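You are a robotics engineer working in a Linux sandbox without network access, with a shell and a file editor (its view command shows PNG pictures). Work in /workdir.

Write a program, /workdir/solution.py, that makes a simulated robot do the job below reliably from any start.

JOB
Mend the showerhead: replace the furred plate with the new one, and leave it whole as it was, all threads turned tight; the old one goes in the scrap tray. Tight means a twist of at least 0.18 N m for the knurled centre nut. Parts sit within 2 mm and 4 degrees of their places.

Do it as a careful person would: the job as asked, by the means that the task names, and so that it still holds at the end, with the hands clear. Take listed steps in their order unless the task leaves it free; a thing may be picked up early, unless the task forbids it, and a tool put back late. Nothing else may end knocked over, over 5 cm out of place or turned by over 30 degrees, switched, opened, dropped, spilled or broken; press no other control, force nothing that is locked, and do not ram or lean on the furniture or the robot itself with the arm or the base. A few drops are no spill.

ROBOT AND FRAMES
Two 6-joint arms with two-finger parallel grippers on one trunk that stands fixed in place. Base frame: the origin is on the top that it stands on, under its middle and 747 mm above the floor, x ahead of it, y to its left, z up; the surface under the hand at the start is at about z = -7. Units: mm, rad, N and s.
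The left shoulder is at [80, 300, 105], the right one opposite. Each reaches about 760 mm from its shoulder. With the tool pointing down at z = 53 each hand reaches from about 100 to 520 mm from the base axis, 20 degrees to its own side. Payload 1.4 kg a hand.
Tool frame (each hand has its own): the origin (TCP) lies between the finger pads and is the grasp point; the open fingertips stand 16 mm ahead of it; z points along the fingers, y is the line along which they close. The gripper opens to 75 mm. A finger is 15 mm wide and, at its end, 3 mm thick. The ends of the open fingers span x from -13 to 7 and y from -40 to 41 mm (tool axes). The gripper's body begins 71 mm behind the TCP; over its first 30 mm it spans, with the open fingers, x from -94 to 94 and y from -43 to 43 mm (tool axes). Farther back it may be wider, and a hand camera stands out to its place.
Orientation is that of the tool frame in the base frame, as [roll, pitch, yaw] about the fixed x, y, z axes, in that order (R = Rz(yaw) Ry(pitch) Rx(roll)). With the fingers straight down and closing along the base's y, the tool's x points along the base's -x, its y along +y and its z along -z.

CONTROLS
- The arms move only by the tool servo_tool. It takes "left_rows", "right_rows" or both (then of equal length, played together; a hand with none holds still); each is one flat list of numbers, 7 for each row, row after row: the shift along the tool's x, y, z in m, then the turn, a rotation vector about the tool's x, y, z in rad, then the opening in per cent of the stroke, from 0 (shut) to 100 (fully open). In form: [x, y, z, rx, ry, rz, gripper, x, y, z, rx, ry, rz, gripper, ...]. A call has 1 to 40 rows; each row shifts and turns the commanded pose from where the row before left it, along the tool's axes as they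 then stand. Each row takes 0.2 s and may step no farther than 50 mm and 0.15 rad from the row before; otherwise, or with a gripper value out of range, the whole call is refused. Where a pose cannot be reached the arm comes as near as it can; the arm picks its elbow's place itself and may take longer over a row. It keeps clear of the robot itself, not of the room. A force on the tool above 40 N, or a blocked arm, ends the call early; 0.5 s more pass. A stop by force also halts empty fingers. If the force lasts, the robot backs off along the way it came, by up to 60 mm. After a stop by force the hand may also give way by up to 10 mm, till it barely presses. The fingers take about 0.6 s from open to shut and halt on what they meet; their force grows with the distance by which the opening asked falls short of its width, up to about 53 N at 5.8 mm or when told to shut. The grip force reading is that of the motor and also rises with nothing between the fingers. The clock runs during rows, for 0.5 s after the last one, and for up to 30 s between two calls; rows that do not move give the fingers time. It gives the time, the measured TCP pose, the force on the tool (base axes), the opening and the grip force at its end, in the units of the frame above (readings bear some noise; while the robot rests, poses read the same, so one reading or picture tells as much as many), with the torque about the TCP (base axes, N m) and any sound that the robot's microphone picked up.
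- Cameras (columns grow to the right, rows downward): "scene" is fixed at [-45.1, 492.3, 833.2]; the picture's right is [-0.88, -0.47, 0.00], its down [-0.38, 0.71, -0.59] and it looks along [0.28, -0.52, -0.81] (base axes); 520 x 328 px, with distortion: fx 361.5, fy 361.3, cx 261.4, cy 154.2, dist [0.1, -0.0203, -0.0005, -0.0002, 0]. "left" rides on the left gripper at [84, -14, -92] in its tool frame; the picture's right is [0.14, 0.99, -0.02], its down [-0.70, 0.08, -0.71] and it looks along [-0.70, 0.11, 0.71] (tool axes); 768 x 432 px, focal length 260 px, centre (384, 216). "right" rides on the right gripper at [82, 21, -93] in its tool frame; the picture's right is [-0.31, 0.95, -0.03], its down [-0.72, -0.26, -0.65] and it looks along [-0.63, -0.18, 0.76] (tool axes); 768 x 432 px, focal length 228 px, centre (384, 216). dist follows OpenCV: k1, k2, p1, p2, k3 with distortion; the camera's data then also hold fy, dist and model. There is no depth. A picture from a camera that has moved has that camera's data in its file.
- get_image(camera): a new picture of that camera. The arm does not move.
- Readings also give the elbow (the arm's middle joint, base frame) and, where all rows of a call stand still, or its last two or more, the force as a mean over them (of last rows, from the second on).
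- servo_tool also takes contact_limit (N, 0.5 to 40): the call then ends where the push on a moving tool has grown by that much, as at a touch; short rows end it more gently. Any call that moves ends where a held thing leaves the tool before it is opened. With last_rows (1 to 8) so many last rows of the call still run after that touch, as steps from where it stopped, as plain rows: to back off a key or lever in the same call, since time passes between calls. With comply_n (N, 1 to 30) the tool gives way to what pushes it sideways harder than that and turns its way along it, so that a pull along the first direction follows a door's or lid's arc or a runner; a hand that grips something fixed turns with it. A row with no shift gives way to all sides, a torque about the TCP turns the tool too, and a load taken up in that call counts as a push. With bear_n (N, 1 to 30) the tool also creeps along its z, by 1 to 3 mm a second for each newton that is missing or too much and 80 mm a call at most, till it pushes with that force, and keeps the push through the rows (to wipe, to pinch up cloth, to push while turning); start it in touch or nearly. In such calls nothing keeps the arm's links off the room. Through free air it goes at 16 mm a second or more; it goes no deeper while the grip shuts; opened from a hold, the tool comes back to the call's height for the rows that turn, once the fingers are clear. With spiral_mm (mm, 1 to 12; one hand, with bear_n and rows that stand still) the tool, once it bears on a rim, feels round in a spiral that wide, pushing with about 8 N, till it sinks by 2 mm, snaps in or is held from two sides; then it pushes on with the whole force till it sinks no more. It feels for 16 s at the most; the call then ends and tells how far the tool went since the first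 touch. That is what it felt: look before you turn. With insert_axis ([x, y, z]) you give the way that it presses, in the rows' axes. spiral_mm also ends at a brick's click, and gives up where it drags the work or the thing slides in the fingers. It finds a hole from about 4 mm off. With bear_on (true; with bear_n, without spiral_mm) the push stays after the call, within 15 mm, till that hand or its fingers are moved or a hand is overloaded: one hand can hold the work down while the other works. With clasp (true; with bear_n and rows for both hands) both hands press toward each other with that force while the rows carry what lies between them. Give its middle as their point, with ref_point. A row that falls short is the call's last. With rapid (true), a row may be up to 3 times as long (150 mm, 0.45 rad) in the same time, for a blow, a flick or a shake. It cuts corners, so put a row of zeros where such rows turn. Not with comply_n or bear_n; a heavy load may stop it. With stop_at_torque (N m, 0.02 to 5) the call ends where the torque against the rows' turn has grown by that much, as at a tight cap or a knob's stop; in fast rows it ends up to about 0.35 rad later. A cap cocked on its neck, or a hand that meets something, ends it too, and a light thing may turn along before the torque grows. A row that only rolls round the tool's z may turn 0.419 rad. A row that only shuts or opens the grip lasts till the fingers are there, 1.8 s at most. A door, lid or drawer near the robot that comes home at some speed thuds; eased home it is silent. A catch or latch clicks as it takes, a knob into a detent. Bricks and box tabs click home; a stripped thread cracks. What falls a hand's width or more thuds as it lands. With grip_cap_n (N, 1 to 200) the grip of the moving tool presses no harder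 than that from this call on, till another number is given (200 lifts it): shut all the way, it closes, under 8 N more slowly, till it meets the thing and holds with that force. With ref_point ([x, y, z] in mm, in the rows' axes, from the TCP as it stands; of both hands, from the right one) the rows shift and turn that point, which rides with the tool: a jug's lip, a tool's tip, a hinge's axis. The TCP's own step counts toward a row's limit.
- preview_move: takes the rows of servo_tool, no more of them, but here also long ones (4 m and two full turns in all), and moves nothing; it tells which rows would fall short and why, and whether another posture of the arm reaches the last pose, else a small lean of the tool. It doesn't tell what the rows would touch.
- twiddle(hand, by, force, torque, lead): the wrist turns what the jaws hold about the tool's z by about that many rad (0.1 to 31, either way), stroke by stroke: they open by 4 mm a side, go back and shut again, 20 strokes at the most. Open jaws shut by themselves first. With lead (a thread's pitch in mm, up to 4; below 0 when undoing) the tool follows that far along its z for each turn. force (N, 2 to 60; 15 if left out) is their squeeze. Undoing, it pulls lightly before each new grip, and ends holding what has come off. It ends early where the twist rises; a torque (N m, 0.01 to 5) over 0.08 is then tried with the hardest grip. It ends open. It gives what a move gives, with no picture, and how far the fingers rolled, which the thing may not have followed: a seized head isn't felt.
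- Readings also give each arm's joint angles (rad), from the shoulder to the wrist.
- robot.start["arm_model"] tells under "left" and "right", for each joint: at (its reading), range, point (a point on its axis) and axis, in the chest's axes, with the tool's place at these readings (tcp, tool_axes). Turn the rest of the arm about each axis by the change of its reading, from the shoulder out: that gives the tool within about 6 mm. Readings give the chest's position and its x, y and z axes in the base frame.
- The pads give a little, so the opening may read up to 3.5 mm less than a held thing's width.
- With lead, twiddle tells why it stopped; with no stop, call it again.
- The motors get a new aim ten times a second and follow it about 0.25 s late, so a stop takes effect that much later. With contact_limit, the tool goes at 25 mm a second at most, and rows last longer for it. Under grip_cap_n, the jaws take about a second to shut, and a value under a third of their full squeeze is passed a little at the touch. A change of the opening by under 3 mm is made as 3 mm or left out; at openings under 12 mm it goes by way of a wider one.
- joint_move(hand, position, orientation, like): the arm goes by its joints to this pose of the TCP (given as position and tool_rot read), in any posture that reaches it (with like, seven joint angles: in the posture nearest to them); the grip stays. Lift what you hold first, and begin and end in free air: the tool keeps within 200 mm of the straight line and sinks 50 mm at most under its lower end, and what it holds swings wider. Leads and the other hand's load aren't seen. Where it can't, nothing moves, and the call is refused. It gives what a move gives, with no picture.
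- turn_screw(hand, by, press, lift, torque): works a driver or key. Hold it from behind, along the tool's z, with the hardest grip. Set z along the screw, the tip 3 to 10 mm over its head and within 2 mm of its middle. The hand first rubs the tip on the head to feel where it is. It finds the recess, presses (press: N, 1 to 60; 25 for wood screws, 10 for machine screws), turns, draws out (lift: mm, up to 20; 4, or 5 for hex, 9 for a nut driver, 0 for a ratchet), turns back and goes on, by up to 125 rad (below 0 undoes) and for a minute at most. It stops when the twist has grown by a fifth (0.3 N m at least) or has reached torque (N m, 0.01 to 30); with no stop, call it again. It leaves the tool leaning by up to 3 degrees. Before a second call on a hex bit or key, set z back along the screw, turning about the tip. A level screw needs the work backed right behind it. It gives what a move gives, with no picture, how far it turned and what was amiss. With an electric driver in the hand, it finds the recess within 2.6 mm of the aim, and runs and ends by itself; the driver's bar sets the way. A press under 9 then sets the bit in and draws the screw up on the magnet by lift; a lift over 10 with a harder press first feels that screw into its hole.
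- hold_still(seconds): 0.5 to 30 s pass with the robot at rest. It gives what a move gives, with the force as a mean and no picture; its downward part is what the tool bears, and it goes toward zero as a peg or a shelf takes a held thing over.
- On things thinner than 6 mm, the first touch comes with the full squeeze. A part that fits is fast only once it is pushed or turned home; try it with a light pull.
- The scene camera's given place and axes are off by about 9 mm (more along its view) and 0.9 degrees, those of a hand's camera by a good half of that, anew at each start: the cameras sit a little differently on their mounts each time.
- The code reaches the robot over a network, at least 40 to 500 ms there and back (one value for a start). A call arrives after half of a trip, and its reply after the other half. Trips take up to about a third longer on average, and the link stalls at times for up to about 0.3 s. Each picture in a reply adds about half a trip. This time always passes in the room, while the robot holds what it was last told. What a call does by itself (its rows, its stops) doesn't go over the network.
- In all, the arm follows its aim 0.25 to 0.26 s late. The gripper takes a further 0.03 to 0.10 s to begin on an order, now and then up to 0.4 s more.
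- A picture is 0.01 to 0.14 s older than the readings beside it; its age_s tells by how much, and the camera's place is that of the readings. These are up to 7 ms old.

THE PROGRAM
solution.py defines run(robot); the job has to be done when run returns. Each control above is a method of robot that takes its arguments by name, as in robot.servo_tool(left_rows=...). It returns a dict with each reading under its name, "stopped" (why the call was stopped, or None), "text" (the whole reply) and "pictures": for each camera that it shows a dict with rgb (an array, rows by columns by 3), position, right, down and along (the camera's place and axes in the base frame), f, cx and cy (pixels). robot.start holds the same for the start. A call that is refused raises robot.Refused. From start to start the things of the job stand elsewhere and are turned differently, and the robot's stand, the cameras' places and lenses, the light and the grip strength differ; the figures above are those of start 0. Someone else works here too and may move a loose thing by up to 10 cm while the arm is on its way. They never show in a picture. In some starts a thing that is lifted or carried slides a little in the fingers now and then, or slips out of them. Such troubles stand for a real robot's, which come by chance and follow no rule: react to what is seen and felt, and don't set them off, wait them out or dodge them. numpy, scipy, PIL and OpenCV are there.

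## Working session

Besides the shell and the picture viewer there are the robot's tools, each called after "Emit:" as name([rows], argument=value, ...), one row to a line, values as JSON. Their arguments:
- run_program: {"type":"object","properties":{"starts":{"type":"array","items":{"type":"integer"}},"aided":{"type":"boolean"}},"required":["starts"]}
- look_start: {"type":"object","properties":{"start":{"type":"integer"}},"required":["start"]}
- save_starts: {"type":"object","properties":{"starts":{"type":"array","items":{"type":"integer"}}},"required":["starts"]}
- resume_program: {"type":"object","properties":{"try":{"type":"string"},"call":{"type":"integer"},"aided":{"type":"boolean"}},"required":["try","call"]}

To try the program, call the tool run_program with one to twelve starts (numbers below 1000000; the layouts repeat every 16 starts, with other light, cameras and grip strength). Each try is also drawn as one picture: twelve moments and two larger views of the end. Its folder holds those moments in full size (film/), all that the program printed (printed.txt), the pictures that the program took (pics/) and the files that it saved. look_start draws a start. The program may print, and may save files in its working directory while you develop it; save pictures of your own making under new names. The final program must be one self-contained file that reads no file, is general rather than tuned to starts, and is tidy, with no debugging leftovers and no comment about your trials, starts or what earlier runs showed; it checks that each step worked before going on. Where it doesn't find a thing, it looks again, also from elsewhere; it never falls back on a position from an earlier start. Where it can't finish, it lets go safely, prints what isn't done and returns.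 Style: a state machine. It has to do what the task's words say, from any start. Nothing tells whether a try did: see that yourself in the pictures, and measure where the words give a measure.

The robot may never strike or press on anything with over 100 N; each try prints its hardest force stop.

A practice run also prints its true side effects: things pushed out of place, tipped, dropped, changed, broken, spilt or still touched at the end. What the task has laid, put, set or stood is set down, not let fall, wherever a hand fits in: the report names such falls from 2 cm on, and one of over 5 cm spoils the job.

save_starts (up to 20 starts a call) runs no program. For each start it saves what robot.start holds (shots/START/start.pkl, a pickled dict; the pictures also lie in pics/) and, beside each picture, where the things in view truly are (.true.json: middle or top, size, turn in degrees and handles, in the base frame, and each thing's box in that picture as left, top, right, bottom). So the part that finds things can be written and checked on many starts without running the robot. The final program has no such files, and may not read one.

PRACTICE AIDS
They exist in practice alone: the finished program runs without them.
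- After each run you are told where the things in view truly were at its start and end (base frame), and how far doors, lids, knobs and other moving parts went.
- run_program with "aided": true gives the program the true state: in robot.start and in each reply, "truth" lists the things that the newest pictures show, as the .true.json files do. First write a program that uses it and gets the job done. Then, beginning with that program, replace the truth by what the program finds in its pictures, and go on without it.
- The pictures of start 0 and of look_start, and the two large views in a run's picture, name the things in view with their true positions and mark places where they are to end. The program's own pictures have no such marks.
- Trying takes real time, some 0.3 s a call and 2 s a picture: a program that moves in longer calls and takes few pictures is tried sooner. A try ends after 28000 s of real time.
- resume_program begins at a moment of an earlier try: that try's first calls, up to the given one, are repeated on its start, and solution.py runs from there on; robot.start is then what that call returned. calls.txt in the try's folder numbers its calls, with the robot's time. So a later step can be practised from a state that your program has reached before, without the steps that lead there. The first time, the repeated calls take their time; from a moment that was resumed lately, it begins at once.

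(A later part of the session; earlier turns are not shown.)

Emit:
run_program(starts=[1,2,3,4,6,7,9,10,12,13], aided=true)

```text
start 1: the program ran to its end; ended at 106 s after 100 calls; force stops 0; side effects: none; picture: runs/011_start1/film.png
truly, at the start (base frame, mm): new plate middle [252.0, 413.0, 8.0], turned 167.0 degrees; knurled centre nut middle [290.0, 218.0, 83.0], turned -159.0 degrees; furred plate middle [290.0, 218.0, 64.0], turned -76.0 degrees; scrap tray top [393.0, -83.0, 2.0], turned -96.0 degrees; scrap tray middle [393.0, -83.0, 11.0], turned -96.0 degrees; cream cleaner middle [496.0, 795.0, 96.0], turned -105.0 degrees; polishing cloth middle [759.0, -240.0, 8.0], turned -82.0 degrees
truly, at the end (base frame, mm): new plate middle [252.0, 413.0, 8.0], turned 167.0 degrees; knurled centre nut middle [290.0, 218.0, 83.0], turned -159.0 degrees; furred plate middle [290.0, 218.0, 64.0], turned -76.0 degrees; scrap tray top [393.0, -83.0, 2.0], turned -96.0 degrees; leaflet middle [589.0, 137.0, 125.0], turned -64.0 degrees; scrap tray middle [393.0, -83.0, 11.0], turned -96.0 degrees
truly, parts that move: cream cleaner flip lid turns from 0 (shut) to 150 (open) degrees: -0 at the start, -0 to -0 on the way, -0 at the end
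 []
go left [212.97 428.74 160.  ] 0 err [ 0.23  0.86 -0.4 ] F [0.8, -1.3, -1.7] T [0.06, 0.01, -0.06]  []
go left [290. 218. 153.] 0 err [0.2 1.6 3. ] F [-4.1, 1.8, -3.6] T [-0.03, 0.0, 0.02]  []
go left [290. 218. 143.] 0 err [2.2 0.4 3.4] [0.5 0.5 0.3] F [-0.7, 0.8, 1.7] T [0.02, -0.01, -0.04]  []
go left [290. 218. 115.] 0 err [ 0.2  0.5 -2.2] [-0.4  0.3 -2. ] [-1.3  0.8 -1.1] [-0.8  0.3 -0.5] F [-3.6, 0.5, -2.8] T [-0.06, -0.05, -0.03]  []
go left [290. 218. 143.] -1.4 err [ 4.5 -2.9  2. ] [-0.3  0.2  0.6] F [1.4, -0.6, 1.5] T [-0.03, 0.0, 0.06]  []
go left [290. 218. 115.] -1.4 err [-1.5  0.8  0.1] [-0.6  0.3 -0.6] [-0.8  0.2 -0.6] [-0.8 -0.1 -0.7] F [0.1, -0.4, -1.1] T [-0.02, 0.03, 0.02]  []
go left [290. 218. 143.] 0 err [ 0.1 -0.6  1.3] [-0.3 -0.2  0.9] F [-3.0, 0.8, -1.2] T [-0.05, -0.03, -0.04]  []
go left [290. 218. 115.] 0 err [ 1.8 -0.1  2.5] [ 0.1 -0.1 -0.3] [ 0.2  0.3 -0.7] [ 0.   0.3 -0.6] F [-0.6, -0.4, -0.8] T [0.0, 0.01, 0.0]  []
go left [290. 218. 143.] 1.4 err [ 1.8 -1.  -1.3] [0.2 1.1 0.2] F [4.0, -1.0, 1.9] T [0.06, 0.02, -0.01]  []
go left [290. 218. 115.] 1.4 err [-1.1  1.1  0.9] [-0.2 -0.3 -0.5] [-0.3 -0.6 -0.5] [-0.5 -0.4 -0.4] F [1.1, -0.1, -0.6] T [-0.03, -0.03, 0.03]  []
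go left [290. 218. 143.] 0 err [-1.6  1.9  0.7] [-0.2  0.2 -0.6] F [-2.0, 1.6, -1.2] T [-0.04, -0.05, 0.01]  []
go left [290. 218. 115.] 0 err [ 1.6 -0.8  3.9] [-0.4 -0.2 -0.7] [-0.4 -0.1 -0.9] [-0.2  0.  -0.9] F [0.7, -0.3, 0.8] T [0.0, 0.04, 0.03]  []
go left [320. 218. 115.] 0 err [-2.2 -0.5 -0.8] F [-5.2, 0.7, -2.3] T [0.02, -0.01, 0.01]  []
go left [290. 218. 115.] 0 err [ 5.6  1.1 -0.5] F [3.2, 0.0, 2.1] T [0.06, -0.01, -0.01]  []
go left [260. 218. 115.] 0 err [-0.6 -0.3  0.5] F [4.6, -0.2, 2.9] T [0.0, 0.03, -0.04]  []
go left [290. 218. 115.] 0 err [-4.3 -0.2  0.8] F [-5.2, 0.3, -2.5] T [-0.01, 0.0, 0.03]  []
go left [290. 248. 115.] 0 err [ 2.4 -2.2 -0.5] F [4.6, -1.9, 1.5] T [0.03, 0.02, 0.03]  []
go left [290. 218. 115.] 0 err [-3.3  3.   0.1] F [-2.4, 1.2, -1.2] T [0.02, -0.01, 0.03]  []
go left [290. 188. 115.] 0 err [ 0.2  0.  -0.3] F [-3.8, 2.1, -2.0] T [0.01, 0.0, -0.03]  []
go left [290. 218. 115.] 0 err [ 3.4 -2.  -0.4] F [4.0, -2.6, 1.1] T [0.01, -0.01, 0.04]  []
go left [290. 218. 100.] 0 err [-0.5  0.2 -0.1] F [3.9, -1.8, 2.9] T [-0.01, 0.03, 0.05]  []
go left [290. 218. 115.] 0 err [-2.5  1.4 -2.9] F [0.4, -0.7, -3.1] T [-0.01, -0.05, 0.0]  []
go left [290. 218. 153.] 0 err [-0.1  0.1  1.3] F [-0.7, 0.9, -3.1] T [0.0, -0.07, 0.03]  []

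start 2: the program ran to its end; ended at 114 s after 100 calls; force stops 0; side effects: none; picture: runs/011_start2/film.png
truly, at the start (base frame, mm): new plate middle [307.0, 363.0, 2.0], turned -75.0 degrees; knurled centre nut middle [260.0, 147.0, 72.0], turned 144.0 degrees; furred plate middle [260.0, 147.0, 55.0], turned -89.0 degrees; scrap tray top [259.0, -210.0, -3.0], turned -70.0 degrees; scrap tray middle [259.0, -210.0, 5.0], turned -70.0 degrees; polishing cloth middle [606.0, -404.0, 3.0], turned -95.0 degrees; leaflet middle [497.0, -10.0, 118.0], turned -103.0 degrees; cream cleaner middle [633.0, 585.0, 88.0], turned -86.0 degrees
truly, at the end (base frame, mm): new plate middle [307.0, 363.0, 2.0], turned -75.0 degrees; knurled centre nut middle [260.0, 147.0, 72.0], turned 144.0 degrees; furred plate middle [260.0, 147.0, 55.0], turned -89.0 degrees; scrap tray top [259.0, -210.0, -3.0], turned -70.0 degrees; scrap tray middle [259.0, -210.0, 5.0], turned -70.0 degrees; leaflet middle [497.0, -10.0, 118.0], turned -103.0 degrees; polishing cloth middle [606.0, -404.0, 3.0], turned -95.0 degrees
truly, parts that move: cream cleaner flip lid turns from 0 (shut) to 150 (open) degrees: -0 at the start, -0 to -0 on the way, -0 at the end
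.87 428.94 160.  ] 0 err [3.53 2.76 2.2 ] F [2.0, 1.7, 0.4] T [0.02, -0.02, -0.06]  []
go left [260. 147. 142.] 0 err [-0.5  1.5  2. ] F [-2.4, 2.2, -2.2] T [-0.04, -0.04, -0.01]  []
go left [260. 147. 132.] 0 err [ 1.7 -3.1  3.3] [-0.1 -0.1 -0.3] F [-1.7, 1.0, 0.1] T [0.0, 0.04, -0.05]  []
go left [260. 147. 104.] 0 err [ 0.5 -0.5  0.4] [ 0.2 -0.1 -0.9] [ 0.2  0.3 -0.9] [-0.2  0.4 -0.9] F [-1.1, 1.0, 0.0] T [0.02, -0.05, -0.01]  []
go left [260. 147. 132.] -1.4 err [ 0.4 -1.7 -0.9] [ 0.2  0.2 -0.3] F [3.1, -4.8, 2.0] T [0.01, -0.02, 0.05]  []
go left [260. 147. 104.] -1.4 err [-1.9  2.   1.6] [-0.7  1.1  1.1] [ 0.6 -0.1  0.2] [ 0.1 -0.4 -0.2] F [-0.4, 1.4, -0.1] T [0.02, 0.01, -0.02]  []
go left [260. 147. 132.] 0 err [-1.8 -0.9 -2.2] [ 0.5 -0.1 -0.8] F [-4.4, 1.4, -2.3] T [-0.02, -0.07, 0.0]  []
go left [260. 147. 104.] 0 err [ 2.7 -1.5  3.9] [ 0.1  0.3 -0.5] [-0.3  0.7 -1.1] [-0.3  0.5 -1.1] F [-0.6, 0.6, -1.9] T [0.03, -0.04, 0.01]  []
go left [260. 147. 132.] 1.4 err [ 1.1 -2.5  0.3] [-0.2  0.3  0.6] F [0.7, -1.8, 0.9] T [-0.01, -0.01, 0.0]  []
go left [260. 147. 104.] 1.4 err [-1.7  1.3  1.1] [-0.4  0.2 -0.4] [ 0.   0.7 -0.4] [-0.6  0.5 -0.9] F [0.0, 1.0, -0.3] T [-0.05, 0.02, 0.01]  []
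go left [260. 147. 132.] 0 err [ 0.9  0.9 -1.2] [ 0.7  0.6 -1.1] F [0.0, 0.7, -0.1] T [0.02, -0.04, 0.01]  []
go left [260. 147. 104.] 0 err [ 1.1 -1.3  1.9] [-0.7 -0.3 -1.5] [-0.8 -0.3 -1.1] [-0.6  0.5 -1.1] F [-0.1, 0.5, -0.3] T [-0.01, 0.01, 0.0]  []
go left [290. 147. 104.] 0 err [-1.6  0.6  3.7] F [-3.7, 2.4, -2.1] T [0.0, -0.05, 0.03]  []
go left [260. 147. 104.] 0 err [ 3.9 -1.  -0.9] F [3.4, -2.4, 1.1] T [-0.03, 0.03, -0.05]  []
go left [230. 147. 104.] 0 err [-0.2 -1.9  0.3] F [2.9, -2.0, 1.7] T [-0.01, 0.1, -0.01]  []
go left [260. 147. 104.] 0 err [-3.9  0.5  0.3] F [-3.9, 2.9, -2.4] T [-0.02, -0.07, 0.03]  []
go left [260. 177. 104.] 0 err [ 3.6 -1.5 -0.4] F [4.2, -3.5, 0.8] T [-0.01, -0.01, 0.05]  []
go left [260. 147. 104.] 0 err [-3.1  5.8 -0.5] F [-3.3, 4.0, -2.6] T [-0.02, -0.01, -0.01]  []
go left [260. 117. 104.] 0 err [ 1.  -1.8  1.3] F [-2.2, 2.5, -2.2] T [-0.01, 0.0, -0.03]  []
go left [260. 147. 104.] 0 err [ 1.  -4.6  0.4] F [3.5, -4.0, 1.9] T [-0.01, 0.0, -0.03]  []
go left [260. 147.  89.] 0 err [-0.3  0.7 -0.6] F [1.2, -1.1, 0.9] T [0.01, 0.03, 0.02]  []
go left [260. 147. 104.] 0 err [-2.   2.9 -3.9] F [-1.4, 0.8, -2.8] T [0.01, -0.05, 0.03]  []
go left [260. 147. 142.] 0 err [ 0.5 -0.1 -1.7] F [-0.6, 0.0, -1.4] T [-0.01, -0.04, -0.02]  []

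start 3: the program ran to its end; ended at 113 s after 100 calls; force stops 0; side effects: none; picture: runs/011_start3/film.png
truly, at the start (base frame, mm): new plate middle [294.0, 317.0, 3.0], turned -78.0 degrees; knurled centre nut middle [272.0, 139.0, 78.0], turned 16.0 degrees; furred plate middle [272.0, 139.0, 59.0], turned -96.0 degrees; scrap tray top [287.0, -231.0, -3.0], turned -89.0 degrees; leaflet middle [512.0, 188.0, 126.0], turned -91.0 degrees; scrap tray middle [287.0, -231.0, 6.0], turned -89.0 degrees; polishing cloth middle [554.0, -451.0, 3.0], turned -102.0 degrees; cream cleaner middle [627.0, 580.0, 102.0], turned -34.0 degrees
truly, at the end (base frame, mm): new plate middle [294.0, 317.0, 3.0], turned -78.0 degrees; knurled centre nut middle [272.0, 139.0, 78.0], turned 16.0 degrees; furred plate middle [272.0, 139.0, 59.0], turned -96.0 degrees; scrap tray top [287.0, -231.0, -3.0], turned -89.0 degrees; leaflet middle [512.0, 188.0, 126.0], turned -91.0 degrees; scrap tray middle [287.0, -231.0, 6.0], turned -89.0 degrees; polishing cloth middle [554.0, -451.0, 3.0], turned -102.0 degrees
truly, parts that move: cream cleaner flip lid turns from 0 (shut) to 150 (open) degrees: -0 at the start, -0 to -0 on the way, -0 at the end
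 []
go left [213.17 428.74 160.  ] 0 err [ 1.03  0.26 -0.7 ] F [-0.1, -0.5, -3.0] T [0.07, 0.0, -0.05]  []
go left [272. 139. 148.] 0 err [0.  1.1 4.6] F [-4.2, 3.7, -3.2] T [-0.1, 0.01, 0.02]  []
go left [272. 139. 138.] 0 err [ 2.4 -0.1  3.5] [-0.2  0.2  0.2] F [0.1, 0.0, 1.8] T [0.01, 0.05, 0.02]  []
go left [272. 139. 110.] 0 err [ 0.7 -1.5 -0.4] [ 0.   0.  -1.4] [-0.4 -0.3 -1.9] [-0.4 -0.1 -1.8] F [5.0, -3.8, 1.5] T [0.05, 0.01, -0.04]  []
go left [272. 139. 138.] -1.4 err [ 0.8 -0.3  0.7] [0.1 0.7 0.6] F [2.3, -1.4, 0.9] T [-0.02, -0.04, 0.06]  []
go left [272. 139. 110.] -1.4 err [-2.2  0.7  0.7] [-0.3 -0.1  0.3] [-0.6  0.   0.3] [ 0.2 -0.2  0.2] F [-0.7, 0.0, 1.0] T [0.0, 0.02, 0.0]  []
go left [272. 139. 138.] 0 err [-1.4 -1.  -1.3] [-0.3  0.  -0.6] F [-2.6, 1.3, -1.8] T [-0.06, -0.03, -0.02]  []
go left [272. 139. 110.] 0 err [ 1.4 -1.5  4.1] [-0.4  0.9 -2.5] [-0.5  1.3 -2.4] [ 0.2  0.1 -1.3] F [-3.6, 2.6, -2.4] T [-0.04, -0.03, 0.02]  []
go left [272. 139. 138.] 1.4 err [ 3.2 -1.6  1.1] [ 0.2  1.2 -0.4] F [2.4, -1.6, 1.5] T [-0.02, -0.01, -0.02]  []
go left [272. 139. 110.] 1.4 err [-0.5  1.   1.5] [-0.8  0.4  0.6] [-1.   0.   0.6] [ 0.3 -0.1  0.6] F [0.7, -0.1, 0.3] T [0.03, 0.05, 0.01]  []
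go left [272. 139. 138.] 0 err [ 0.   0.9 -2.9] [0.1 0.1 1. ] F [-1.6, 2.0, -1.2] T [-0.01, -0.03, 0.01]  []
go left [272. 139. 110.] 0 err [ 0.2 -0.3  3. ] [0.6 0.1 0.2] [ 0.  -0.6  0. ] [ 0.  -0.2 -0.3] F [0.3, -0.1, 1.2] T [-0.03, 0.02, -0.01]  []
go left [302. 139. 110.] 0 err [-1.7  1.8 -2.6] F [-4.7, 2.6, -2.7] T [-0.07, -0.06, 0.01]  []
go left [272. 139. 110.] 0 err [ 3.9 -2.5 -1.2] F [3.9, -1.5, 2.5] T [0.04, 0.08, -0.06]  []
go left [242. 139. 110.] 0 err [-0.9 -1.3 -0.6] F [3.1, -2.0, 1.7] T [0.04, 0.0, -0.03]  []
go left [272. 139. 110.] 0 err [-3.9  0.   0.2] F [-4.0, 3.1, -2.3] T [0.0, 0.01, -0.02]  []
go left [272. 169. 110.] 0 err [ 4.3 -3.4 -1.3] F [4.9, -3.5, 1.3] T [-0.05, 0.01, 0.03]  []
go left [272. 139. 110.] 0 err [-1.8  4.3  1.8] F [-3.7, 3.3, -2.8] T [-0.05, -0.02, -0.04]  []
go left [272. 109. 110.] 0 err [ 0.1  1.2 -1.1] F [-0.3, 1.7, -1.5] T [0.01, 0.02, 0.0]  []
go left [272. 139. 110.] 0 err [ 1.  -2.6 -0.5] F [0.4, -2.0, 1.2] T [0.02, -0.03, 0.0]  []
go left [272. 139.  95.] 0 err [-1.4  1.4  0.9] F [4.4, -4.5, 1.2] T [0.02, 0.03, -0.02]  []
go left [272. 139. 110.] 0 err [-1.   1.8 -3.6] F [-2.3, 0.4, -1.9] T [-0.02, -0.04, 0.03]  []
go left [272. 139. 148.] 0 err [0.7 0.8 2.5] F [-2.9, 0.7, -2.5] T [-0.03, -0.07, -0.01]  []

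start 4: the program ran to its end; ended at 128 s after 100 calls; force stops 0; side effects: none; picture: runs/011_start4/film.png
truly, at the start (base frame, mm): new plate middle [208.0, 326.0, 2.0], turned -18.0 degrees; knurled centre nut middle [398.0, 218.0, 78.0], turned -105.0 degrees; furred plate middle [398.0, 218.0, 59.0], turned -105.0 degrees; scrap tray top [232.0, -110.0, -4.0], turned -114.0 degrees; polishing cloth middle [585.0, -412.0, 2.0], turned -111.0 degrees; scrap tray middle [232.0, -110.0, 5.0], turned -114.0 degrees; leaflet middle [624.0, 19.0, 128.0], turned -99.0 degrees
truly, at the end (base frame, mm): new plate middle [208.0, 326.0, 2.0], turned -18.0 degrees; knurled centre nut middle [398.0, 218.0, 78.0], turned -105.0 degrees; furred plate middle [398.0, 218.0, 59.0], turned -105.0 degrees; leaflet middle [624.0, 19.0, 128.0], turned -99.0 degrees; scrap tray middle [232.0, -110.0, 5.0], turned -114.0 degrees; polishing cloth middle [585.0, -412.0, 2.0], turned -111.0 degrees
0.07, -0.05, -0.05]  []
go left [398. 218. 148.] 0 err [11.6  0.   1.9] F [2.6, -1.7, -0.2] T [-0.04, -0.2, 0.08]  []
go left [398. 218. 138.] 0 err [10.  -2.  -0.5] [ 7.9 -1.9 -2.9] F [-2.8, 0.8, -1.9] T [-0.08, -0.48, 0.07]  ['row 1 (row 1: joint 4 at its end (1 is at the shoulder); short by 8.0 ']
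go left [398. 218. 110.] 0 err [-20.2   4.4  -1.7] [-4.3  0.5 -0.9] [ 0.7 -0.4  1.6] [0.6 0.4 1.7] F [-1.4, -0.4, -1.6] T [0.01, -0.03, 0.02]  []
go left [398. 218. 138.] -1.4 err [2.3 1.7 0.5] [ 0.6 -1.4  0.1] F [1.7, 0.3, -0.3] T [-0.02, -0.02, 0.0]  []
go left [398. 218. 110.] -1.4 err [-2.  -1.   1.1] [-0.6  0.6  0.4] [-0.6  0.5  0.3] [-0.6 -0.2  0.7] F [-0.7, 0.4, -0.2] T [-0.01, 0.06, -0.04]  []
go left [398. 218. 138.] 0 err [10.9 -4.2  0.7] [10.7 -2.6 -0.3] F [-1.9, 0.5, -1.3] T [-0.13, -0.49, -0.04]  []
go left [398. 218. 110.] 0 err [-20.8   4.   -2. ] [-5.1  1.8 -1.6] [0.4 0.5 0.5] [0.9 0.  0.5] F [0.9, 0.2, -0.9] T [-0.02, 0.02, -0.03]  []
go left [398. 218. 138.] 1.4 err [ 2.  -0.4  1.9] [ 1.1 -0.2  1.1] F [4.5, -0.6, 2.6] T [0.01, 0.03, -0.08]  []
go left [398. 218. 110.] 1.4 err [-1.7  0.3  1.8] [0.3 0.3 0.8] [-0.3  0.4 -0.9] [-0.2  0.2 -1.2] F [1.1, -0.4, -0.3] T [0.02, 0.02, 0.0]  []
go left [398. 218. 138.] 0 err [7.5 0.3 0.8] [10.6 -4.4 -1.4] F [-5.9, 1.9, -3.8] T [-0.13, -0.51, 0.03]  []
go left [398. 218. 110.] 0 err [-17.8   3.3  -1.7] [-3.6  1.3  1.3] [-1.4 -0.1  2.5] [-0.8  0.4  2.9] F [-3.2, 1.4, -0.8] T [0.03, 0.05, 0.02]  []
go left [428. 218. 110.] 0 err [ 3.2 -0.5 -1.2] F [-7.6, 1.6, -3.3] T [-0.04, -0.08, 0.0]  []
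go left [398. 218. 110.] 0 err [ 1.3  3.2 -4.9] F [7.4, -0.7, 2.1] T [0.0, 0.05, -0.08]  []
go left [368. 218. 110.] 0 err [ 0.4 -1.3  3.1] F [4.0, -1.5, 2.5] T [0.0, 0.08, -0.02]  []
go left [398. 218. 110.] 0 err [-1.7 -3.6  1.3] F [-6.3, 0.5, -2.8] T [-0.02, 0.0, 0.04]  []
go left [398. 248. 110.] 0 err [1.5 0.5 1.9] F [1.7, -0.1, 1.2] T [-0.06, -0.05, -0.05]  []
go left [398. 218. 110.] 0 err [-1.7  2.9 -1.6] F [-5.2, 2.2, -1.5] T [0.01, -0.03, -0.01]  []
go left [398. 188. 110.] 0 err [-0.5 -1.6  0.7] F [3.3, -1.0, 2.0] T [0.03, 0.03, 0.02]  []
go left [398. 218. 110.] 0 err [ 0.3 -1.8 -6.4] F [-0.2, -0.6, -1.8] T [0.04, -0.05, 0.05]  []
go left [398. 218.  95.] 0 err [-0.1  0.   1.3] F [6.4, -1.4, 1.7] T [0.0, 0.06, -0.01]  []
go left [398. 218. 110.] 0 err [-0.9  0.4 -0.6] F [-2.7, 0.5, -2.2] T [-0.03, -0.07, -0.04]  []
go left [398. 218. 148.] 0 err [11.2  0.1 -1. ] F [-2.2, 0.0, -4.9] T [-0.04, -0.3, -0.03]  []

start 6: the program ran to its end; ended at 119 s after 100 calls; force stops 0; side effects: none; picture: runs/011_start6/film.png
truly, at the start (base frame, mm): new plate middle [299.0, 199.0, 2.0], turned 103.0 degrees; knurled centre nut middle [238.0, 51.0, 83.0], turned -53.0 degrees; furred plate middle [238.0, 51.0, 61.0], turned -87.0 degrees; scrap tray top [226.0, -292.0, -5.0], turned -98.0 degrees; leaflet middle [505.0, -125.0, 122.0], turned -90.0 degrees; scrap tray middle [226.0, -292.0, 3.0], turned -98.0 degrees; polishing cloth middle [606.0, -496.0, 1.0], turned -93.0 degrees; cream cleaner middle [549.0, 577.0, 87.0], turned -102.0 degrees; cream cleaner flip lid middle [548.0, 577.0, 189.0], turned to -0.0 degrees (shut 0.0, open 150.0)
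truly, at the end (base frame, mm): new plate middle [299.0, 199.0, 2.0], turned 103.0 degrees; knurled centre nut middle [238.0, 51.0, 83.0], turned -53.0 degrees; furred plate middle [238.0, 51.0, 61.0], turned -87.0 degrees; scrap tray top [226.0, -292.0, -5.0], turned -98.0 degrees; scrap tray middle [226.0, -292.0, 3.0], turned -98.0 degrees; leaflet middle [505.0, -125.0, 122.0], turned -90.0 degrees; polishing cloth middle [606.0, -496.0, 1.0], turned -93.0 degrees
truly, parts that move: cream cleaner flip lid turns from 0 (shut) to 150 (open) degrees: -0 at the start, -0 to -0 on the way, -0 at the end
]
go left [212.97 428.84 160.  ] 0 err [1.13 1.46 2.7 ] F [1.5, 0.8, 1.9] T [0.03, 0.02, -0.02]  []
go left [238.  51. 153.] 0 err [1.5 0.3 4.5] F [-1.5, 3.2, 0.4] T [0.04, 0.01, -0.02]  []
go left [238.  51. 143.] 0 err [ 1.7 -2.2  2.9] [ 0.4  0.9 -1. ] F [1.2, -2.0, 1.3] T [0.04, -0.03, 0.04]  []
go left [238.  51. 115.] 0 err [ 0.4 -0.8 -0.9] [-0.4  0.  -1.8] [-0.5  0.  -2.2] [-0.3  0.  -0.8] F [0.8, -0.2, -0.6] T [-0.01, -0.01, 0.01]  []
go left [238.  51. 143.] -1.4 err [ 1.8 -0.8  1.2] [-1.   1.3 -0.1] F [0.2, 1.5, -0.5] T [0.0, -0.07, 0.02]  []
go left [238.  51. 115.] -1.4 err [-1.1  0.5  2.6] [-0.3 -0.2  1. ] [0.  0.2 0.7] [ 0.2 -0.2  0.1] F [-0.4, 1.5, -0.2] T [0.01, -0.01, 0.02]  []
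go left [238.  51. 143.] 0 err [-1.8  0.5 -3.9] [-0.2 -0.6 -0.5] F [-1.9, 2.5, -1.2] T [0.01, -0.02, -0.02]  []
go left [238.  51. 115.] 0 err [ 0.8 -1.2  2.5] [ 0.1 -0.1 -1.1] [ 0.3 -0.1 -1.1] [-0.9 -0.3 -1. ] F [-0.6, 1.2, 0.1] T [-0.02, -0.04, 0.03]  []
go left [238.  51. 143.] 1.4 err [ 2.5 -1.2  0.9] [ 0.   1.8 -0.5] F [-0.7, -0.4, -0.6] T [0.02, -0.04, -0.02]  []
go left [238.  51. 115.] 1.4 err [-0.6  0.6  3. ] [-0.3  0.1  1.1] [-0.6  0.1 -0.1] [-0.3  0.4 -1.2] F [-1.2, 0.1, 0.1] T [0.01, 0.03, 0.02]  []
go left [238.  51. 143.] 0 err [ 0.5  1.  -2. ] [0.2 0.3 0. ] F [-1.6, 2.6, -1.5] T [-0.01, -0.01, 0.06]  []
go left [238.  51. 115.] 0 err [ 1.  -1.8  3.2] [-0.9  0.2 -1.7] [-0.8  0.6 -1.7] [-0.6  0.6 -1.5] F [-1.2, 2.3, -1.8] T [0.0, 0.01, 0.02]  []
go left [268.  51. 115.] 0 err [ 0.  -0.4  2.6] F [-5.8, 5.6, -2.3] T [-0.01, -0.05, 0.07]  []
go left [238.  51. 115.] 0 err [ 3.   0.3 -3.2] F [4.4, -4.5, 2.0] T [0.0, 0.02, -0.04]  []
go left [208.  51. 115.] 0 err [-0.1 -0.6  1.2] F [-0.1, 0.8, -0.2] T [-0.04, 0.03, -0.01]  []
go left [238.  51. 115.] 0 err [-3.1  0.9  1.7] F [-1.3, 0.6, -0.4] T [0.02, 0.02, 0.0]  []
go left [238.  81. 115.] 0 err [ 1.1 -1.6 -2.1] F [-0.1, 0.3, -1.5] T [-0.02, 0.02, -0.02]  []
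go left [238.  51. 115.] 0 err [-0.4  3.2  3.4] F [-3.2, 5.6, -2.0] T [-0.04, -0.02, -0.03]  []
go left [238.  21. 115.] 0 err [-0.2 -0.6 -0.6] F [0.9, 0.3, 0.2] T [0.02, -0.01, 0.05]  []
go left [238.  51. 115.] 0 err [ 0.4 -3.1 -1.5] F [2.3, -4.6, 1.7] T [0.01, 0.06, -0.01]  []
go left [238.  51. 100.] 0 err [ 0.  -0.4 -0.6] F [1.6, -3.7, 0.8] T [0.0, 0.0, 0.03]  []
go left [238.  51. 115.] 0 err [-1.7  2.3 -3.7] F [-0.3, 0.7, -2.1] T [-0.07, -0.02, 0.03]  []
go left [238.  51. 153.] 0 err [1.  0.9 2.4] F [-1.9, 1.8, -3.3] T [-0.08, -0.05, -0.01]  []

start 7: the program ran to its end; ended at 119 s after 100 calls; force stops 0; side effects: none; picture: runs/011_start7/film.png
truly, at the start (base frame, mm): new plate middle [455.0, 245.0, 2.0], turned 50.0 degrees; knurled centre nut middle [375.0, 77.0, 79.0], turned 105.0 degrees; furred plate middle [375.0, 77.0, 60.0], turned -101.0 degrees; scrap tray middle [264.0, -308.0, 3.0], turned -122.0 degrees; leaflet middle [652.0, -137.0, 131.0], turned -104.0 degrees; polishing cloth middle [604.0, -539.0, 1.0], turned -107.0 degrees; cream cleaner middle [767.0, 459.0, 94.0], turned -106.0 degrees; cream cleaner flip lid middle [767.0, 459.0, 201.0], turned to -0.0 degrees (shut 0.0, open 150.0)
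truly, at the end (base frame, mm): new plate middle [455.0, 245.0, 2.0], turned 50.0 degrees; knurled centre nut middle [375.0, 77.0, 79.0], turned 102.0 degrees; furred plate middle [375.0, 77.0, 60.0], turned -101.0 degrees; scrap tray top [264.0, -308.0, -5.0], turned -122.0 degrees; scrap tray middle [264.0, -308.0, 3.0], turned -122.0 degrees; leaflet middle [652.0, -137.0, 131.0], turned -104.0 degrees; polishing cloth middle [604.0, -539.0, 1.0], turned -107.0 degrees
truly, parts that move: cream cleaner flip lid turns from 0 (shut) to 150 (open) degrees: -0 at the start, -0 to -0 on the way, -0 at the end
04, 0.07]  []
go left [213.07 428.94 160.  ] 0 err [4.43 3.36 2.7 ] F [3.3, 1.0, 1.3] T [0.03, 0.01, -0.04]  []
go left [375.  77. 149.] 0 err [1.3 1.3 3.7] F [-7.9, 4.8, -3.8] T [-0.02, -0.02, -0.05]  []
go left [375.  77. 139.] 0 err [ 2.3 -0.7  2.5] [-0.4  0.1 -2.6] F [0.9, -1.0, 0.1] T [-0.01, 0.02, 0.03]  []
go left [375.  77. 111.] 0 err [0.1 0.1 2.5] [-1.7  1.3 -2.9] [-1.1  0.9 -2.5] [ 2.1 -1.2  0.6] F [2.5, -1.1, 0.8] T [0.02, 0.03, 0.04]  []
go left [375.  77. 139.] -1.4 err [ 1.1 -1.1 -4.2] [-0.2  0.3  0.3] F [2.2, -0.9, 1.2] T [0.0, -0.04, 0.02]  []
go left [375.  77. 111.] -1.4 err [-0.6 -0.4  0.8] [-1.2  1.5 -0.7] [ 0.  -0.4  2.6] [ 0.2 -0.6  2.7] F [4.0, -3.1, 1.6] T [0.0, 0.06, 0.02]  []
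go left [375.  77. 139.] 0 err [-0.8 -1.6 -6.3] [ 0.  -1.2  0.6] F [2.9, -3.0, 0.5] T [-0.02, 0.01, -0.06]  []
go left [375.  77. 111.] 0 err [-0.1  0.2 10. ] [ 0.   0.2 -3.6] [ 0.1  0.  -3.2] [ 0.9  0.2 -2.4] F [2.4, -2.5, 1.1] T [0.0, -0.01, 0.03]  []
go left [375.  77. 139.] 1.4 err [ 0.3 -0.6 -0.3] [-0.6  0.   0. ] F [4.5, -2.9, 1.7] T [0.01, 0.02, -0.04]  []
go left [375.  77. 111.] 1.4 err [ 0.2  0.5 -1.1] [-0.9  0.1 -1.5] [0.8 0.3 1.7] [0.1 0.8 2.9] F [2.1, -0.9, 0.7] T [0.03, 0.03, 0.05]  []
go left [375.  77. 139.] 0 err [ 1.2 -0.1 -1.5] [ 1.   0.2 -1. ] F [4.7, -2.9, 1.8] T [-0.01, -0.01, 0.06]  []
go left [375.  77. 111.] 0 err [-1.1  0.7  9. ] [-0.4 -0.2 -0.3] [-1.4 -0.1 -3. ] [ 0.3  0.3 -1.4] F [-3.0, 2.0, -1.7] T [-0.02, 0.0, 0.01]  []
go left [405.  77. 111.] 0 err [ 0.  -1.1  2.6] F [-4.8, 2.8, -2.7] T [-0.01, -0.02, 0.0]  []
go left [375.  77. 111.] 0 err [ 2.1  1.4 -7.5] F [7.1, -5.2, 2.3] T [0.03, 0.01, -0.07]  []
go left [345.  77. 111.] 0 err [-0.2 -1.   2.7] F [5.3, -4.7, 2.6] T [0.02, 0.02, -0.05]  []
go left [375.  77. 111.] 0 err [-2.5 -1.   4.4] F [-7.8, 4.8, -3.8] T [0.01, -0.05, 0.0]  []
go left [375. 107. 111.] 0 err [-2.9 -0.8 -7.1] F [-4.3, 1.7, -2.8] T [-0.06, 0.02, -0.01]  []
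go left [375.  77. 111.] 0 err [4.3 2.  8.8] F [3.3, -2.6, 1.9] T [0.05, 0.07, 0.05]  []
go left [375.  47. 111.] 0 err [-1.   0.  -1.7] F [0.5, -0.1, -0.6] T [-0.04, 0.01, 0.03]  []
go left [375.  77. 111.] 0 err [ 0.3 -1.  -6.5] F [8.1, -4.6, 3.0] T [0.02, 0.01, -0.05]  []
go left [375.  77.  96.] 0 err [ 0.  -0.1  0.1] F [6.1, -4.4, 2.1] T [0.0, 0.01, -0.01]  []
go left [375.  77. 111.] 0 err [-0.5  0.8 -0.9] F [1.0, -0.6, -1.3] T [-0.01, -0.03, -0.02]  []
go left [375.  77. 149.] 0 err [ 0.1  1.1 -1.3] F [-0.6, -0.4, -1.8] T [0.03, -0.04, -0.01]  []

start 9: the program ran to its end; ended at 138 s after 106 calls; force stops 0; side effects: none; picture: runs/011_start9/film.png
truly, at the start (base frame, mm): new plate middle [165.0, -6.0, 2.0], turned 7.0 degrees; knurled centre nut middle [299.0, 79.0, 83.0], turned -107.0 degrees; furred plate middle [299.0, 79.0, 62.0], turned -75.0 degrees; scrap tray top [340.0, -311.0, -4.0], turned -75.0 degrees; scrap tray middle [340.0, -311.0, 4.0], turned -75.0 degrees; leaflet middle [561.0, 42.0, 120.0], turned -69.0 degrees; cream cleaner middle [479.0, 594.0, 89.0], turned -41.0 degrees; polishing cloth middle [771.0, -382.0, 2.0], turned -81.0 degrees
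truly, at the end (base frame, mm): new plate middle [138.0, -58.0, 2.0], turned 5.0 degrees; knurled centre nut middle [299.0, 79.0, 83.0], turned -107.0 degrees; furred plate middle [299.0, 79.0, 62.0], turned -75.0 degrees; scrap tray top [340.0, -311.0, -4.0], turned -75.0 degrees; scrap tray middle [340.0, -311.0, 4.0], turned -75.0 degrees; leaflet middle [561.0, 42.0, 120.0], turned -69.0 degrees
truly, parts that move: cream cleaner flip lid turns from 0 (shut) to 150 (open) degrees: -0 at the start, -0 to -0 on the way, -0 at the end
[]
go left [212.97 428.94 160.  ] 0 err [ 4.63  1.26 -0.5 ] F [1.7, -0.5, 0.3] T [0.05, 0.0, -0.04]  []
go left [299.  79. 153.] 0 err [ 0.3 -0.2  2.2] F [-3.6, 3.0, -3.1] T [0.0, -0.06, 0.05]  []
go left [299.  79. 143.] 0 err [ 1.5 -1.7  4. ] [-0.5  0.8 -3.4] F [-2.0, 2.5, -1.1] T [-0.02, -0.04, 0.02]  []
go left [299.  79. 115.] 0 err [-0.5 -0.1 -4.8] [-0.8  0.4 -1.6] [-0.7  0.1 -0.6] [-0.7 -0.4 -0.2] F [-2.9, 3.6, -3.2] T [-0.07, -0.02, -0.03]  []
go left [299.  79. 143.] -1.4 err [ 2.6 -0.6  3.9] [1.3 1.2 1. ] F [0.0, 0.0, -1.0] T [-0.04, -0.05, 0.03]  []
go left [299.  79. 115.] -1.4 err [-0.4 -0.2  1.8] [-1.  -0.2  0.1] [-0.7  0.1  0.1] [-0.8  0.3  0.1] F [1.3, -0.1, 1.3] T [0.03, 0.01, -0.02]  []
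go left [299.  79. 143.] 0 err [-1.4 -0.7 -1.8] [0.4 0.6 0.2] F [-5.3, 4.1, -3.2] T [0.01, 0.0, -0.01]  []
go left [299.  79. 115.] 0 err [ 1.4 -0.8  2.6] [-0.6  0.2 -3.8] [-0.9  0.5 -3.4] [ 0.   1.1 -0.3] F [0.6, -1.3, -0.2] T [0.05, -0.01, 0.05]  []
go left [299.  79. 143.] 1.4 err [ 0.7 -2.2  3.3] [0.5 0.7 1.6] F [1.8, -1.9, 1.7] T [0.01, 0.02, -0.03]  []
go left [299.  79. 115.] 1.4 err [-0.9  1.5 -0.6] [-1.3  1.1 -0.7] [0.8 0.5 1. ] [ 0.2 -1.   0.5] F [-1.1, 2.3, 0.5] T [0.03, 0.04, -0.02]  []
go left [299.  79. 143.] 0 err [0.9 1.  0.2] [0.7 0.2 0.1] F [-0.8, 1.3, 0.0] T [-0.02, 0.01, 0.04]  []
go left [299.  79. 115.] 0 err [ 1.7 -1.9 -0.3] [-0.5 -0.6 -2.2] [-0.7  0.7 -0.8] [-1.2  0.2 -0.9] F [-0.6, 0.1, -1.2] T [0.02, 0.0, -0.03]  []
go left [329.  79. 115.] 0 err [-0.1 -2.1  5.9] F [-2.9, 2.2, -0.7] T [-0.01, -0.07, 0.03]  []
go left [299.  79. 115.] 0 err [ 1.1  2.1 -4.3] F [-0.1, 0.8, -1.4] T [0.01, -0.01, 0.02]  []
go left [269.  79. 115.] 0 err [-0.7 -2.2  2.6] F [2.5, -1.9, 1.8] T [0.03, 0.03, -0.06]  []
go left [299.  79. 115.] 0 err [-3.1  1.7  2.4] F [-4.7, 4.7, -2.7] T [-0.06, -0.03, -0.01]  []
go left [299. 109. 115.] 0 err [ 3.1 -0.7 -4.2] F [4.7, -4.6, 1.8] T [0.06, 0.02, -0.01]  []
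go left [299.  79. 115.] 0 err [-1.1  1.9  3.7] F [2.3, -0.8, 1.5] T [0.05, -0.01, 0.01]  []
go left [299.  49. 115.] 0 err [ 0.6  1.6 -1.1] F [-3.8, 4.5, -3.0] T [-0.01, -0.06, 0.05]  []
go left [299.  79. 115.] 0 err [ 0.4 -3.8 -3.3] F [5.3, -5.4, 2.2] T [-0.02, 0.06, -0.07]  []
go left [299.  79. 100.] 0 err [-1.4  1.2  0.4] F [2.7, -3.3, 2.2] T [0.03, 0.03, -0.05]  []
go left [299.  79. 115.] 0 err [-1.   0.5 -1.1] F [0.3, -1.0, -1.2] T [0.0, -0.01, -0.02]  []
go left [299.  79. 153.] 0 err [-0.3  0.3  1.5] F [-1.3, 0.2, -2.9] T [-0.02, 0.0, -0.04]  []

start 10: the program ran to its end; ended at 123 s after 100 calls; force stops 0; side effects: none; picture: runs/011_start10/film.png
truly, at the start (base frame, mm): new plate middle [149.0, 156.0, 4.0], turned -71.0 degrees; knurled centre nut middle [339.0, 22.0, 80.0], turned -115.0 degrees; furred plate middle [339.0, 22.0, 60.0], turned -93.0 degrees; scrap tray top [324.0, -347.0, -2.0], turned -118.0 degrees; scrap tray middle [324.0, -347.0, 6.0], turned -118.0 degrees; leaflet middle [574.0, 7.0, 136.0], turned -94.0 degrees; polishing cloth middle [652.0, -553.0, 4.0], turned -99.0 degrees; cream cleaner middle [708.0, 551.0, 99.0], turned -24.0 degrees
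truly, at the end (base frame, mm): new plate middle [149.0, 156.0, 4.0], turned -71.0 degrees; knurled centre nut middle [339.0, 22.0, 80.0], turned -115.0 degrees; furred plate middle [339.0, 22.0, 60.0], turned -93.0 degrees; scrap tray top [324.0, -347.0, -2.0], turned -118.0 degrees; scrap tray middle [324.0, -347.0, 6.0], turned -118.0 degrees; leaflet middle [574.0, 7.0, 136.0], turned -94.0 degrees
truly, parts that move: cream cleaner flip lid turns from 0 (shut) to 150 (open) degrees: -0 at the start, -0 to -0 on the way, -0 at the end
13.07 428.84 160.  ] 0 err [-1.17 -2.84 -0.9 ] F [-1.8, -1.5, -2.4] T [0.01, -0.04, -0.06]  []
go left [339.  22. 150.] 0 err [3.  4.9 4.3] F [-1.9, 2.6, -1.3] T [0.0, 0.05, -0.01]  []
go left [339.  22. 140.] 0 err [ 2.3 -0.5  2.7] [ 0.5 -0.2 -1.1] F [-4.0, 5.5, -2.7] T [0.0, -0.04, -0.03]  []
go left [339.  22. 112.] 0 err [ 0.8 -0.6  1.3] [-0.4  0.7 -2.4] [-0.2  0.7 -4.2] [ 0.5 -0.6 -0.5] F [5.8, -4.3, 2.5] T [0.05, 0.02, 0.02]  []
go left [339.  22. 140.] -1.4 err [ 0.9 -1.1  0.3] [-1.3  0.8 -0.5] F [2.7, -1.6, 1.0] T [-0.01, 0.04, 0.03]  []
go left [339.  22. 112.] -1.4 err [-0.4 -0.6  2.8] [-0.3 -0.4  1.7] [-0.6  0.1  1.5] [-0.3  0.   0.7] F [-3.9, 5.1, -2.1] T [0.0, 0.0, -0.04]  []
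go left [339.  22. 140.] 0 err [ 0.6 -1.3 -8. ] [-1.1  0.  -1. ] F [3.3, -3.6, 1.5] T [0.0, -0.02, -0.02]  []
go left [339.  22. 112.] 0 err [ 0.6 -0.1 11. ] [-0.1  1.  -0.1] [-1.3 -0.1 -2.1] [ 1.   0.7 -1.7] F [2.7, -1.7, 2.1] T [0.08, -0.02, -0.01]  []
go left [339.  22. 140.] 1.4 err [ 0.4 -2.4 -4.7] [ 0.2  0.9 -0.5] F [0.2, -0.2, -0.1] T [-0.03, -0.03, 0.02]  []
go left [339.  22. 112.] 1.4 err [ 0.6 -0.1  4.2] [-0.5  1.1 -1. ] [-0.8  0.9  1. ] [ 1.2 -0.7  1. ] F [-2.2, 0.4, -0.8] T [0.02, -0.02, -0.02]  []
go left [339.  22. 140.] 0 err [ 1.3  0.7 -2.7] [ 0.4  0.2 -2.9] F [0.9, -0.6, -0.2] T [0.0, -0.03, 0.0]  []
go left [339.  22. 112.] 0 err [-0.5 -0.7 12.4] [-0.3  0.6 -2.5] [-1.3  0.1 -2.7] [ 0.3  0.6 -2.6] F [-5.5, 5.0, -2.4] T [-0.01, -0.01, 0.04]  []
go left [369.  22. 112.] 0 err [-2.5 -1.3  3.5] F [-0.2, -1.2, 0.9] T [0.05, 0.01, -0.01]  []
go left [339.  22. 112.] 0 err [ 2.7  0.9 -9.9] F [-2.4, 2.9, -2.7] T [-0.06, -0.01, -0.02]  []
go left [309.  22. 112.] 0 err [ 0.9 -1.1  3.9] F [4.9, -4.4, 3.1] T [0.03, 0.03, 0.0]  []
go left [339.  22. 112.] 0 err [-3.4 -0.3  5.1] F [-7.9, 6.7, -3.9] T [-0.04, -0.04, 0.05]  []
go left [339.  52. 112.] 0 err [ 0.8 -1.3 -7.3] F [6.1, -5.4, 2.7] T [0.0, 0.02, -0.02]  []
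go left [339.  22. 112.] 0 err [2.7 3.3 9.5] F [-3.8, 4.8, -1.4] T [-0.03, 0.0, 0.07]  []
go left [339.  -8. 112.] 0 err [-1.   0.5 -2.2] F [-5.8, 7.5, -3.1] T [-0.01, 0.02, 0.02]  []
go left [339.  22. 112.] 0 err [-0.6 -4.6 -8.2] F [0.2, -0.1, -1.7] T [-0.03, -0.02, 0.02]  []
go left [339.  22.  97.] 0 err [-0.7  1.6  2.8] F [5.8, -4.7, 1.4] T [0.05, 0.02, 0.05]  []
go left [339.  22. 112.] 0 err [-1.   0.6 -0.3] F [-5.2, 4.8, -3.8] T [-0.02, -0.04, -0.01]  []
go left [339.  22. 150.] 0 err [ 1.   0.2 -1.8] F [1.1, 0.3, -1.4] T [-0.01, -0.04, -0.06]  []

start 12: the program ran to its end; ended at 109 s after 100 calls; force stops 0; side effects: none; picture: runs/011_start12/film.png
truly, at the start (base frame, mm): new plate middle [235.0, -196.0, 5.0], turned -87.0 degrees; knurled centre nut middle [347.0, 77.0, 84.0], turned -122.0 degrees; furred plate middle [347.0, 77.0, 64.0], turned -102.0 degrees; scrap tray top [391.0, 362.0, -2.0], turned -109.0 degrees; scrap tray middle [391.0, 362.0, 8.0], turned -109.0 degrees; leaflet middle [564.0, -152.0, 124.0], turned -83.0 degrees; polishing cloth middle [559.0, -547.0, 4.0], turned -108.0 degrees; cream cleaner middle [795.0, 434.0, 99.0], turned -86.0 degrees; cream cleaner flip lid middle [795.0, 434.0, 209.0], turned to -0.0 degrees (shut 0.0, open 150.0)
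truly, at the end (base frame, mm): new plate middle [235.0, -196.0, 5.0], turned -87.0 degrees; knurled centre nut middle [347.0, 77.0, 84.0], turned -122.0 degrees; furred plate middle [347.0, 77.0, 64.0], turned -102.0 degrees; scrap tray top [391.0, 362.0, -2.0], turned -109.0 degrees; leaflet middle [564.0, -152.0, 124.0], turned -83.0 degrees; scrap tray middle [391.0, 362.0, 8.0], turned -109.0 degrees; polishing cloth middle [559.0, -547.0, 4.0], turned -108.0 degrees
truly, parts that move: cream cleaner flip lid turns from 0 (shut) to 150 (open) degrees: -0 at the start, -0 to -0 on the way, -0 at the end
.02]  []
go left [213.07 428.94 160.  ] 0 err [ 4.23  1.96 -0.5 ] F [3.9, 1.7, 2.0] T [0.03, -0.05, 0.0]  []
go left [347.  77. 154.] 0 err [0.3 0.  3.5] F [1.1, 0.2, 0.3] T [-0.02, 0.03, -0.02]  []
go left [347.  77. 144.] 0 err [ 1.2 -0.7  1.8] [ 0.3  0.9 -0.4] F [1.6, 0.0, 1.5] T [-0.04, 0.05, 0.01]  []
go left [347.  77. 116.] 0 err [0.5 0.5 1.7] [-0.5 -0.2  0. ] [-0.2 -0.1  0. ] [ 0.1  0.  -3.2] F [4.4, -3.4, 3.9] T [0.03, 0.02, -0.01]  []
go left [347.  77. 144.] -1.4 err [ 1.2 -0.6 -3.2] [-0.6  0.7 -1.1] F [3.0, -1.9, -0.2] T [-0.01, -0.02, 0.05]  []
go left [347.  77. 116.] -1.4 err [-0.1 -0.2  1.6] [-0.6  0.7 -0.8] [-0.9  0.2 -0.9] [-0.4 -0.3 -0.8] F [0.2, 0.6, -0.6] T [0.02, 0.0, -0.03]  []
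go left [347.  77. 144.] 0 err [-1.2 -0.6  1.4] [ 0.7 -1.   0.3] F [-2.0, 1.0, -1.4] T [-0.01, -0.06, 0.0]  []
go left [347.  77. 116.] 0 err [ 0.5 -0.4  6.8] [-0.4  0.3  0.4] [ 0.3 -0.2  0.3] [ 0.3  0.2 -0.1] F [-0.3, -1.6, 2.1] T [0.02, 0.0, 0.03]  []
go left [347.  77. 144.] 1.4 err [ 1.4 -0.6 -7.8] [-0.2  1.  -1.5] F [6.1, -4.4, 2.4] T [0.09, 0.01, 0.01]  []
go left [347.  77. 116.] 1.4 err [-0.3  0.3  1.9] [0.  0.2 0. ] [-0.3  0.2 -0.1] [-0.2  0.1  0. ] F [0.5, -1.0, 0.8] T [0.0, 0.01, 0.0]  []
go left [347.  77. 144.] 0 err [ 0.4  0.7 -1.4] [ 0.2  0.5 -1.4] F [1.1, -1.0, 0.1] T [0.04, -0.01, 0.04]  []
go left [347.  77. 116.] 0 err [ 0.5 -0.3 10.8] [-0.4  0.  -3.3] [-0.7  0.4 -3. ] [-0.8  0.4 -2.5] F [-1.2, 1.5, -1.6] T [-0.05, 0.02, -0.03]  []
go left [377.  77. 116.] 0 err [-1.3 -2.1  5.5] F [-8.2, 6.1, -5.1] T [-0.05, -0.01, 0.01]  []
go left [347.  77. 116.] 0 err [ 4.1  0.4 -6.1] F [7.3, -3.7, 2.5] T [0.02, 0.03, 0.0]  []
go left [317.  77. 116.] 0 err [ 0.2 -0.7  1.3] F [4.5, -3.7, 1.6] T [0.03, 0.01, 0.01]  []
go left [347.  77. 116.] 0 err [-2.9  0.7  4.4] F [-5.8, 4.4, -3.1] T [-0.05, -0.02, -0.04]  []
go left [347. 107. 116.] 0 err [ 1.3 -2.1 -6.3] F [6.4, -4.7, 1.2] T [0.04, -0.03, 0.05]  []
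go left [347.  77. 116.] 0 err [-0.9  2.5  7.5] F [-4.8, 4.5, -2.1] T [-0.03, -0.03, -0.01]  []
go left [347.  47. 116.] 0 err [-0.1  1.2 -1.7] F [0.4, -0.3, -0.1] T [0.03, -0.04, 0.05]  []
go left [347.  77. 116.] 0 err [ 0.4 -3.3 -5.9] F [5.0, -4.0, 1.7] T [0.0, 0.05, 0.05]  []
go left [347.  77. 101.] 0 err [-0.1  0.5  0.9] F [6.3, -5.2, 2.6] T [0.04, 0.06, 0.06]  []
go left [347.  77. 116.] 0 err [-0.9  0.9  0.3] F [-1.2, -0.1, -2.4] T [-0.03, 0.02, -0.02]  []
go left [347.  77. 154.] 0 err [ 0.9  0.1 -3.3] F [2.3, -0.6, -0.5] T [-0.03, 0.02, 0.0]  []

start 13: the program ran to its end; ended at 111 s after 100 calls; force stops 0; side effects: none; picture: runs/011_start13/film.png
truly, at the start (base frame, mm): new plate middle [299.0, 190.0, 8.0], turned 25.0 degrees; knurled centre nut middle [360.0, 25.0, 82.0], turned 74.0 degrees; furred plate middle [360.0, 25.0, 62.0], turned -94.0 degrees; scrap tray top [358.0, -305.0, 2.0], turned -88.0 degrees; scrap tray middle [358.0, -305.0, 11.0], turned -88.0 degrees; leaflet middle [660.0, 4.0, 131.0], turned -82.0 degrees; polishing cloth middle [663.0, -554.0, 8.0], turned -100.0 degrees
truly, at the end (base frame, mm): new plate middle [299.0, 190.0, 8.0], turned 25.0 degrees; knurled centre nut middle [360.0, 25.0, 82.0], turned 71.0 degrees; furred plate middle [360.0, 25.0, 62.0], turned -94.0 degrees; scrap tray top [358.0, -305.0, 2.0], turned -88.0 degrees; scrap tray middle [358.0, -305.0, 11.0], turned -88.0 degrees; leaflet middle [660.0, 4.0, 131.0], turned -82.0 degrees
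60.  ] 0 err [1.33 0.56 2.9 ] F [3.0, 2.0, 2.6] T [-0.01, -0.01, -0.05]  []
go left [360.  25. 152.] 0 err [ 1.9 -1.   5.3] F [-1.2, 1.0, -1.1] T [-0.11, -0.03, -0.01]  []
go left [360.  25. 142.] 0 err [ 3.4 -2.1  2.9] [ 0.9  0.7 -2.5] F [4.3, -3.4, 3.0] T [-0.09, -0.04, 0.05]  []
go left [360.  25. 114.] 0 err [-1.4  1.   0.5] [-0.9  1.1 -1.5] [ 1.2 -0.9 -0.7] [ 0.8 -1.4 -0.5] F [-0.3, 2.2, 0.0] T [-0.14, -0.11, -0.02]  []
go left [360.  25. 142.] -1.4 err [ 0.3 -1.1 -5.1] [-1.4  1.   1.1] F [5.1, -6.1, 2.8] T [-0.04, -0.05, 0.03]  []
go left [360.  25. 114.] -1.4 err [-3.7  2.7  8.2] [-2.7  1.4 -3.7] [ 1.  -1.1 -0.3] [ 1.2 -0.9 -0.2] F [-2.6, 1.5, -1.4] T [0.0, -0.04, -0.01]  []
go left [360.  25. 142.] 0 err [ 1.4 -1.2  0.3] [ 0.6 -0.2 -1.2] F [3.4, -3.3, 1.1] T [-0.03, 0.0, -0.02]  []
go left [360.  25. 114.] 0 err [-0.3  0.5  4.4] [-0.9 -0.2 -1.3] [ 0.2 -0.4 -1.4] [ 1.1 -1.1  0.3] F [-5.1, 3.7, -2.0] T [-0.09, -0.08, -0.01]  []
go left [360.  25. 142.] 1.4 err [ 0.8 -0.3 -6.2] [-0.3  1.1 -0.1] F [-2.2, 0.6, -2.2] T [-0.09, -0.05, -0.07]  []
go left [360.  25. 114.] 1.4 err [-2.1  1.6 10.7] [-1.1  1.1 -1.6] [-0.3  0.9 -1.3] [ 1.4 -0.8 -2.1] F [-0.3, 0.4, 0.6] T [-0.01, 0.03, 0.0]  []
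go left [360.  25. 142.] 0 err [ 1.4  0.1 -4.8] [ 1.1 -0.2 -2.8] F [1.8, -0.7, -0.5] T [-0.03, -0.05, 0.02]  []
go left [360.  25. 114.] 0 err [ 1.4 -2.7 11. ] [-1.5  0.  -1.4] [-1.1  0.4 -1.5] [ 1.7 -2.  -0.7] F [-4.1, 3.3, -2.5] T [-0.12, -0.11, 0.01]  []
go left [390.  25. 114.] 0 err [ 1.2 -2.  -0.4] F [-9.2, 5.9, -4.0] T [-0.14, -0.2, 0.05]  []
go left [360.  25. 114.] 0 err [ 2.3  1.2 -5.5] F [6.6, -4.7, 2.2] T [-0.13, -0.12, 0.02]  []
go left [330.  25. 114.] 0 err [-1.9  0.3  1.4] F [6.1, -6.4, 2.1] T [-0.04, -0.13, -0.04]  []
go left [360.  25. 114.] 0 err [-4.1 -1.   6.5] F [2.6, -3.2, 2.4] T [-0.01, -0.02, -0.02]  []
go left [360.  55. 114.] 0 err [ 1.4 -1.2 -4.9] F [2.1, -2.8, 0.3] T [-0.12, -0.06, 0.05]  []
go left [360.  25. 114.] 0 err [0.6 3.2 7.5] F [-6.9, 6.8, -3.8] T [-0.18, -0.12, -0.03]  []
go left [360.  -5. 114.] 0 err [ 2.7 -3.3 -4.1] F [4.7, -4.2, 1.3] T [-0.08, -0.1, 0.05]  []
go left [360.  25. 114.] 0 err [ 1.3 -3.1 -7.9] F [-1.4, 1.5, -1.9] T [-0.22, -0.19, -0.03]  []
go left [360.  25.  99.] 0 err [-0.8  1.2  4.3] F [-1.2, -0.3, -1.6] T [-0.19, -0.17, 0.0]  []
go left [360.  25. 114.] 0 err [-1.   2.4 -5. ] F [1.4, -2.3, -0.7] T [-0.09, -0.17, 0.0]  []
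go left [360.  25. 152.] 0 err [1.8 0.7 2.1] F [6.2, -6.3, 3.7] T [-0.04, -0.09, 0.04]  []
```

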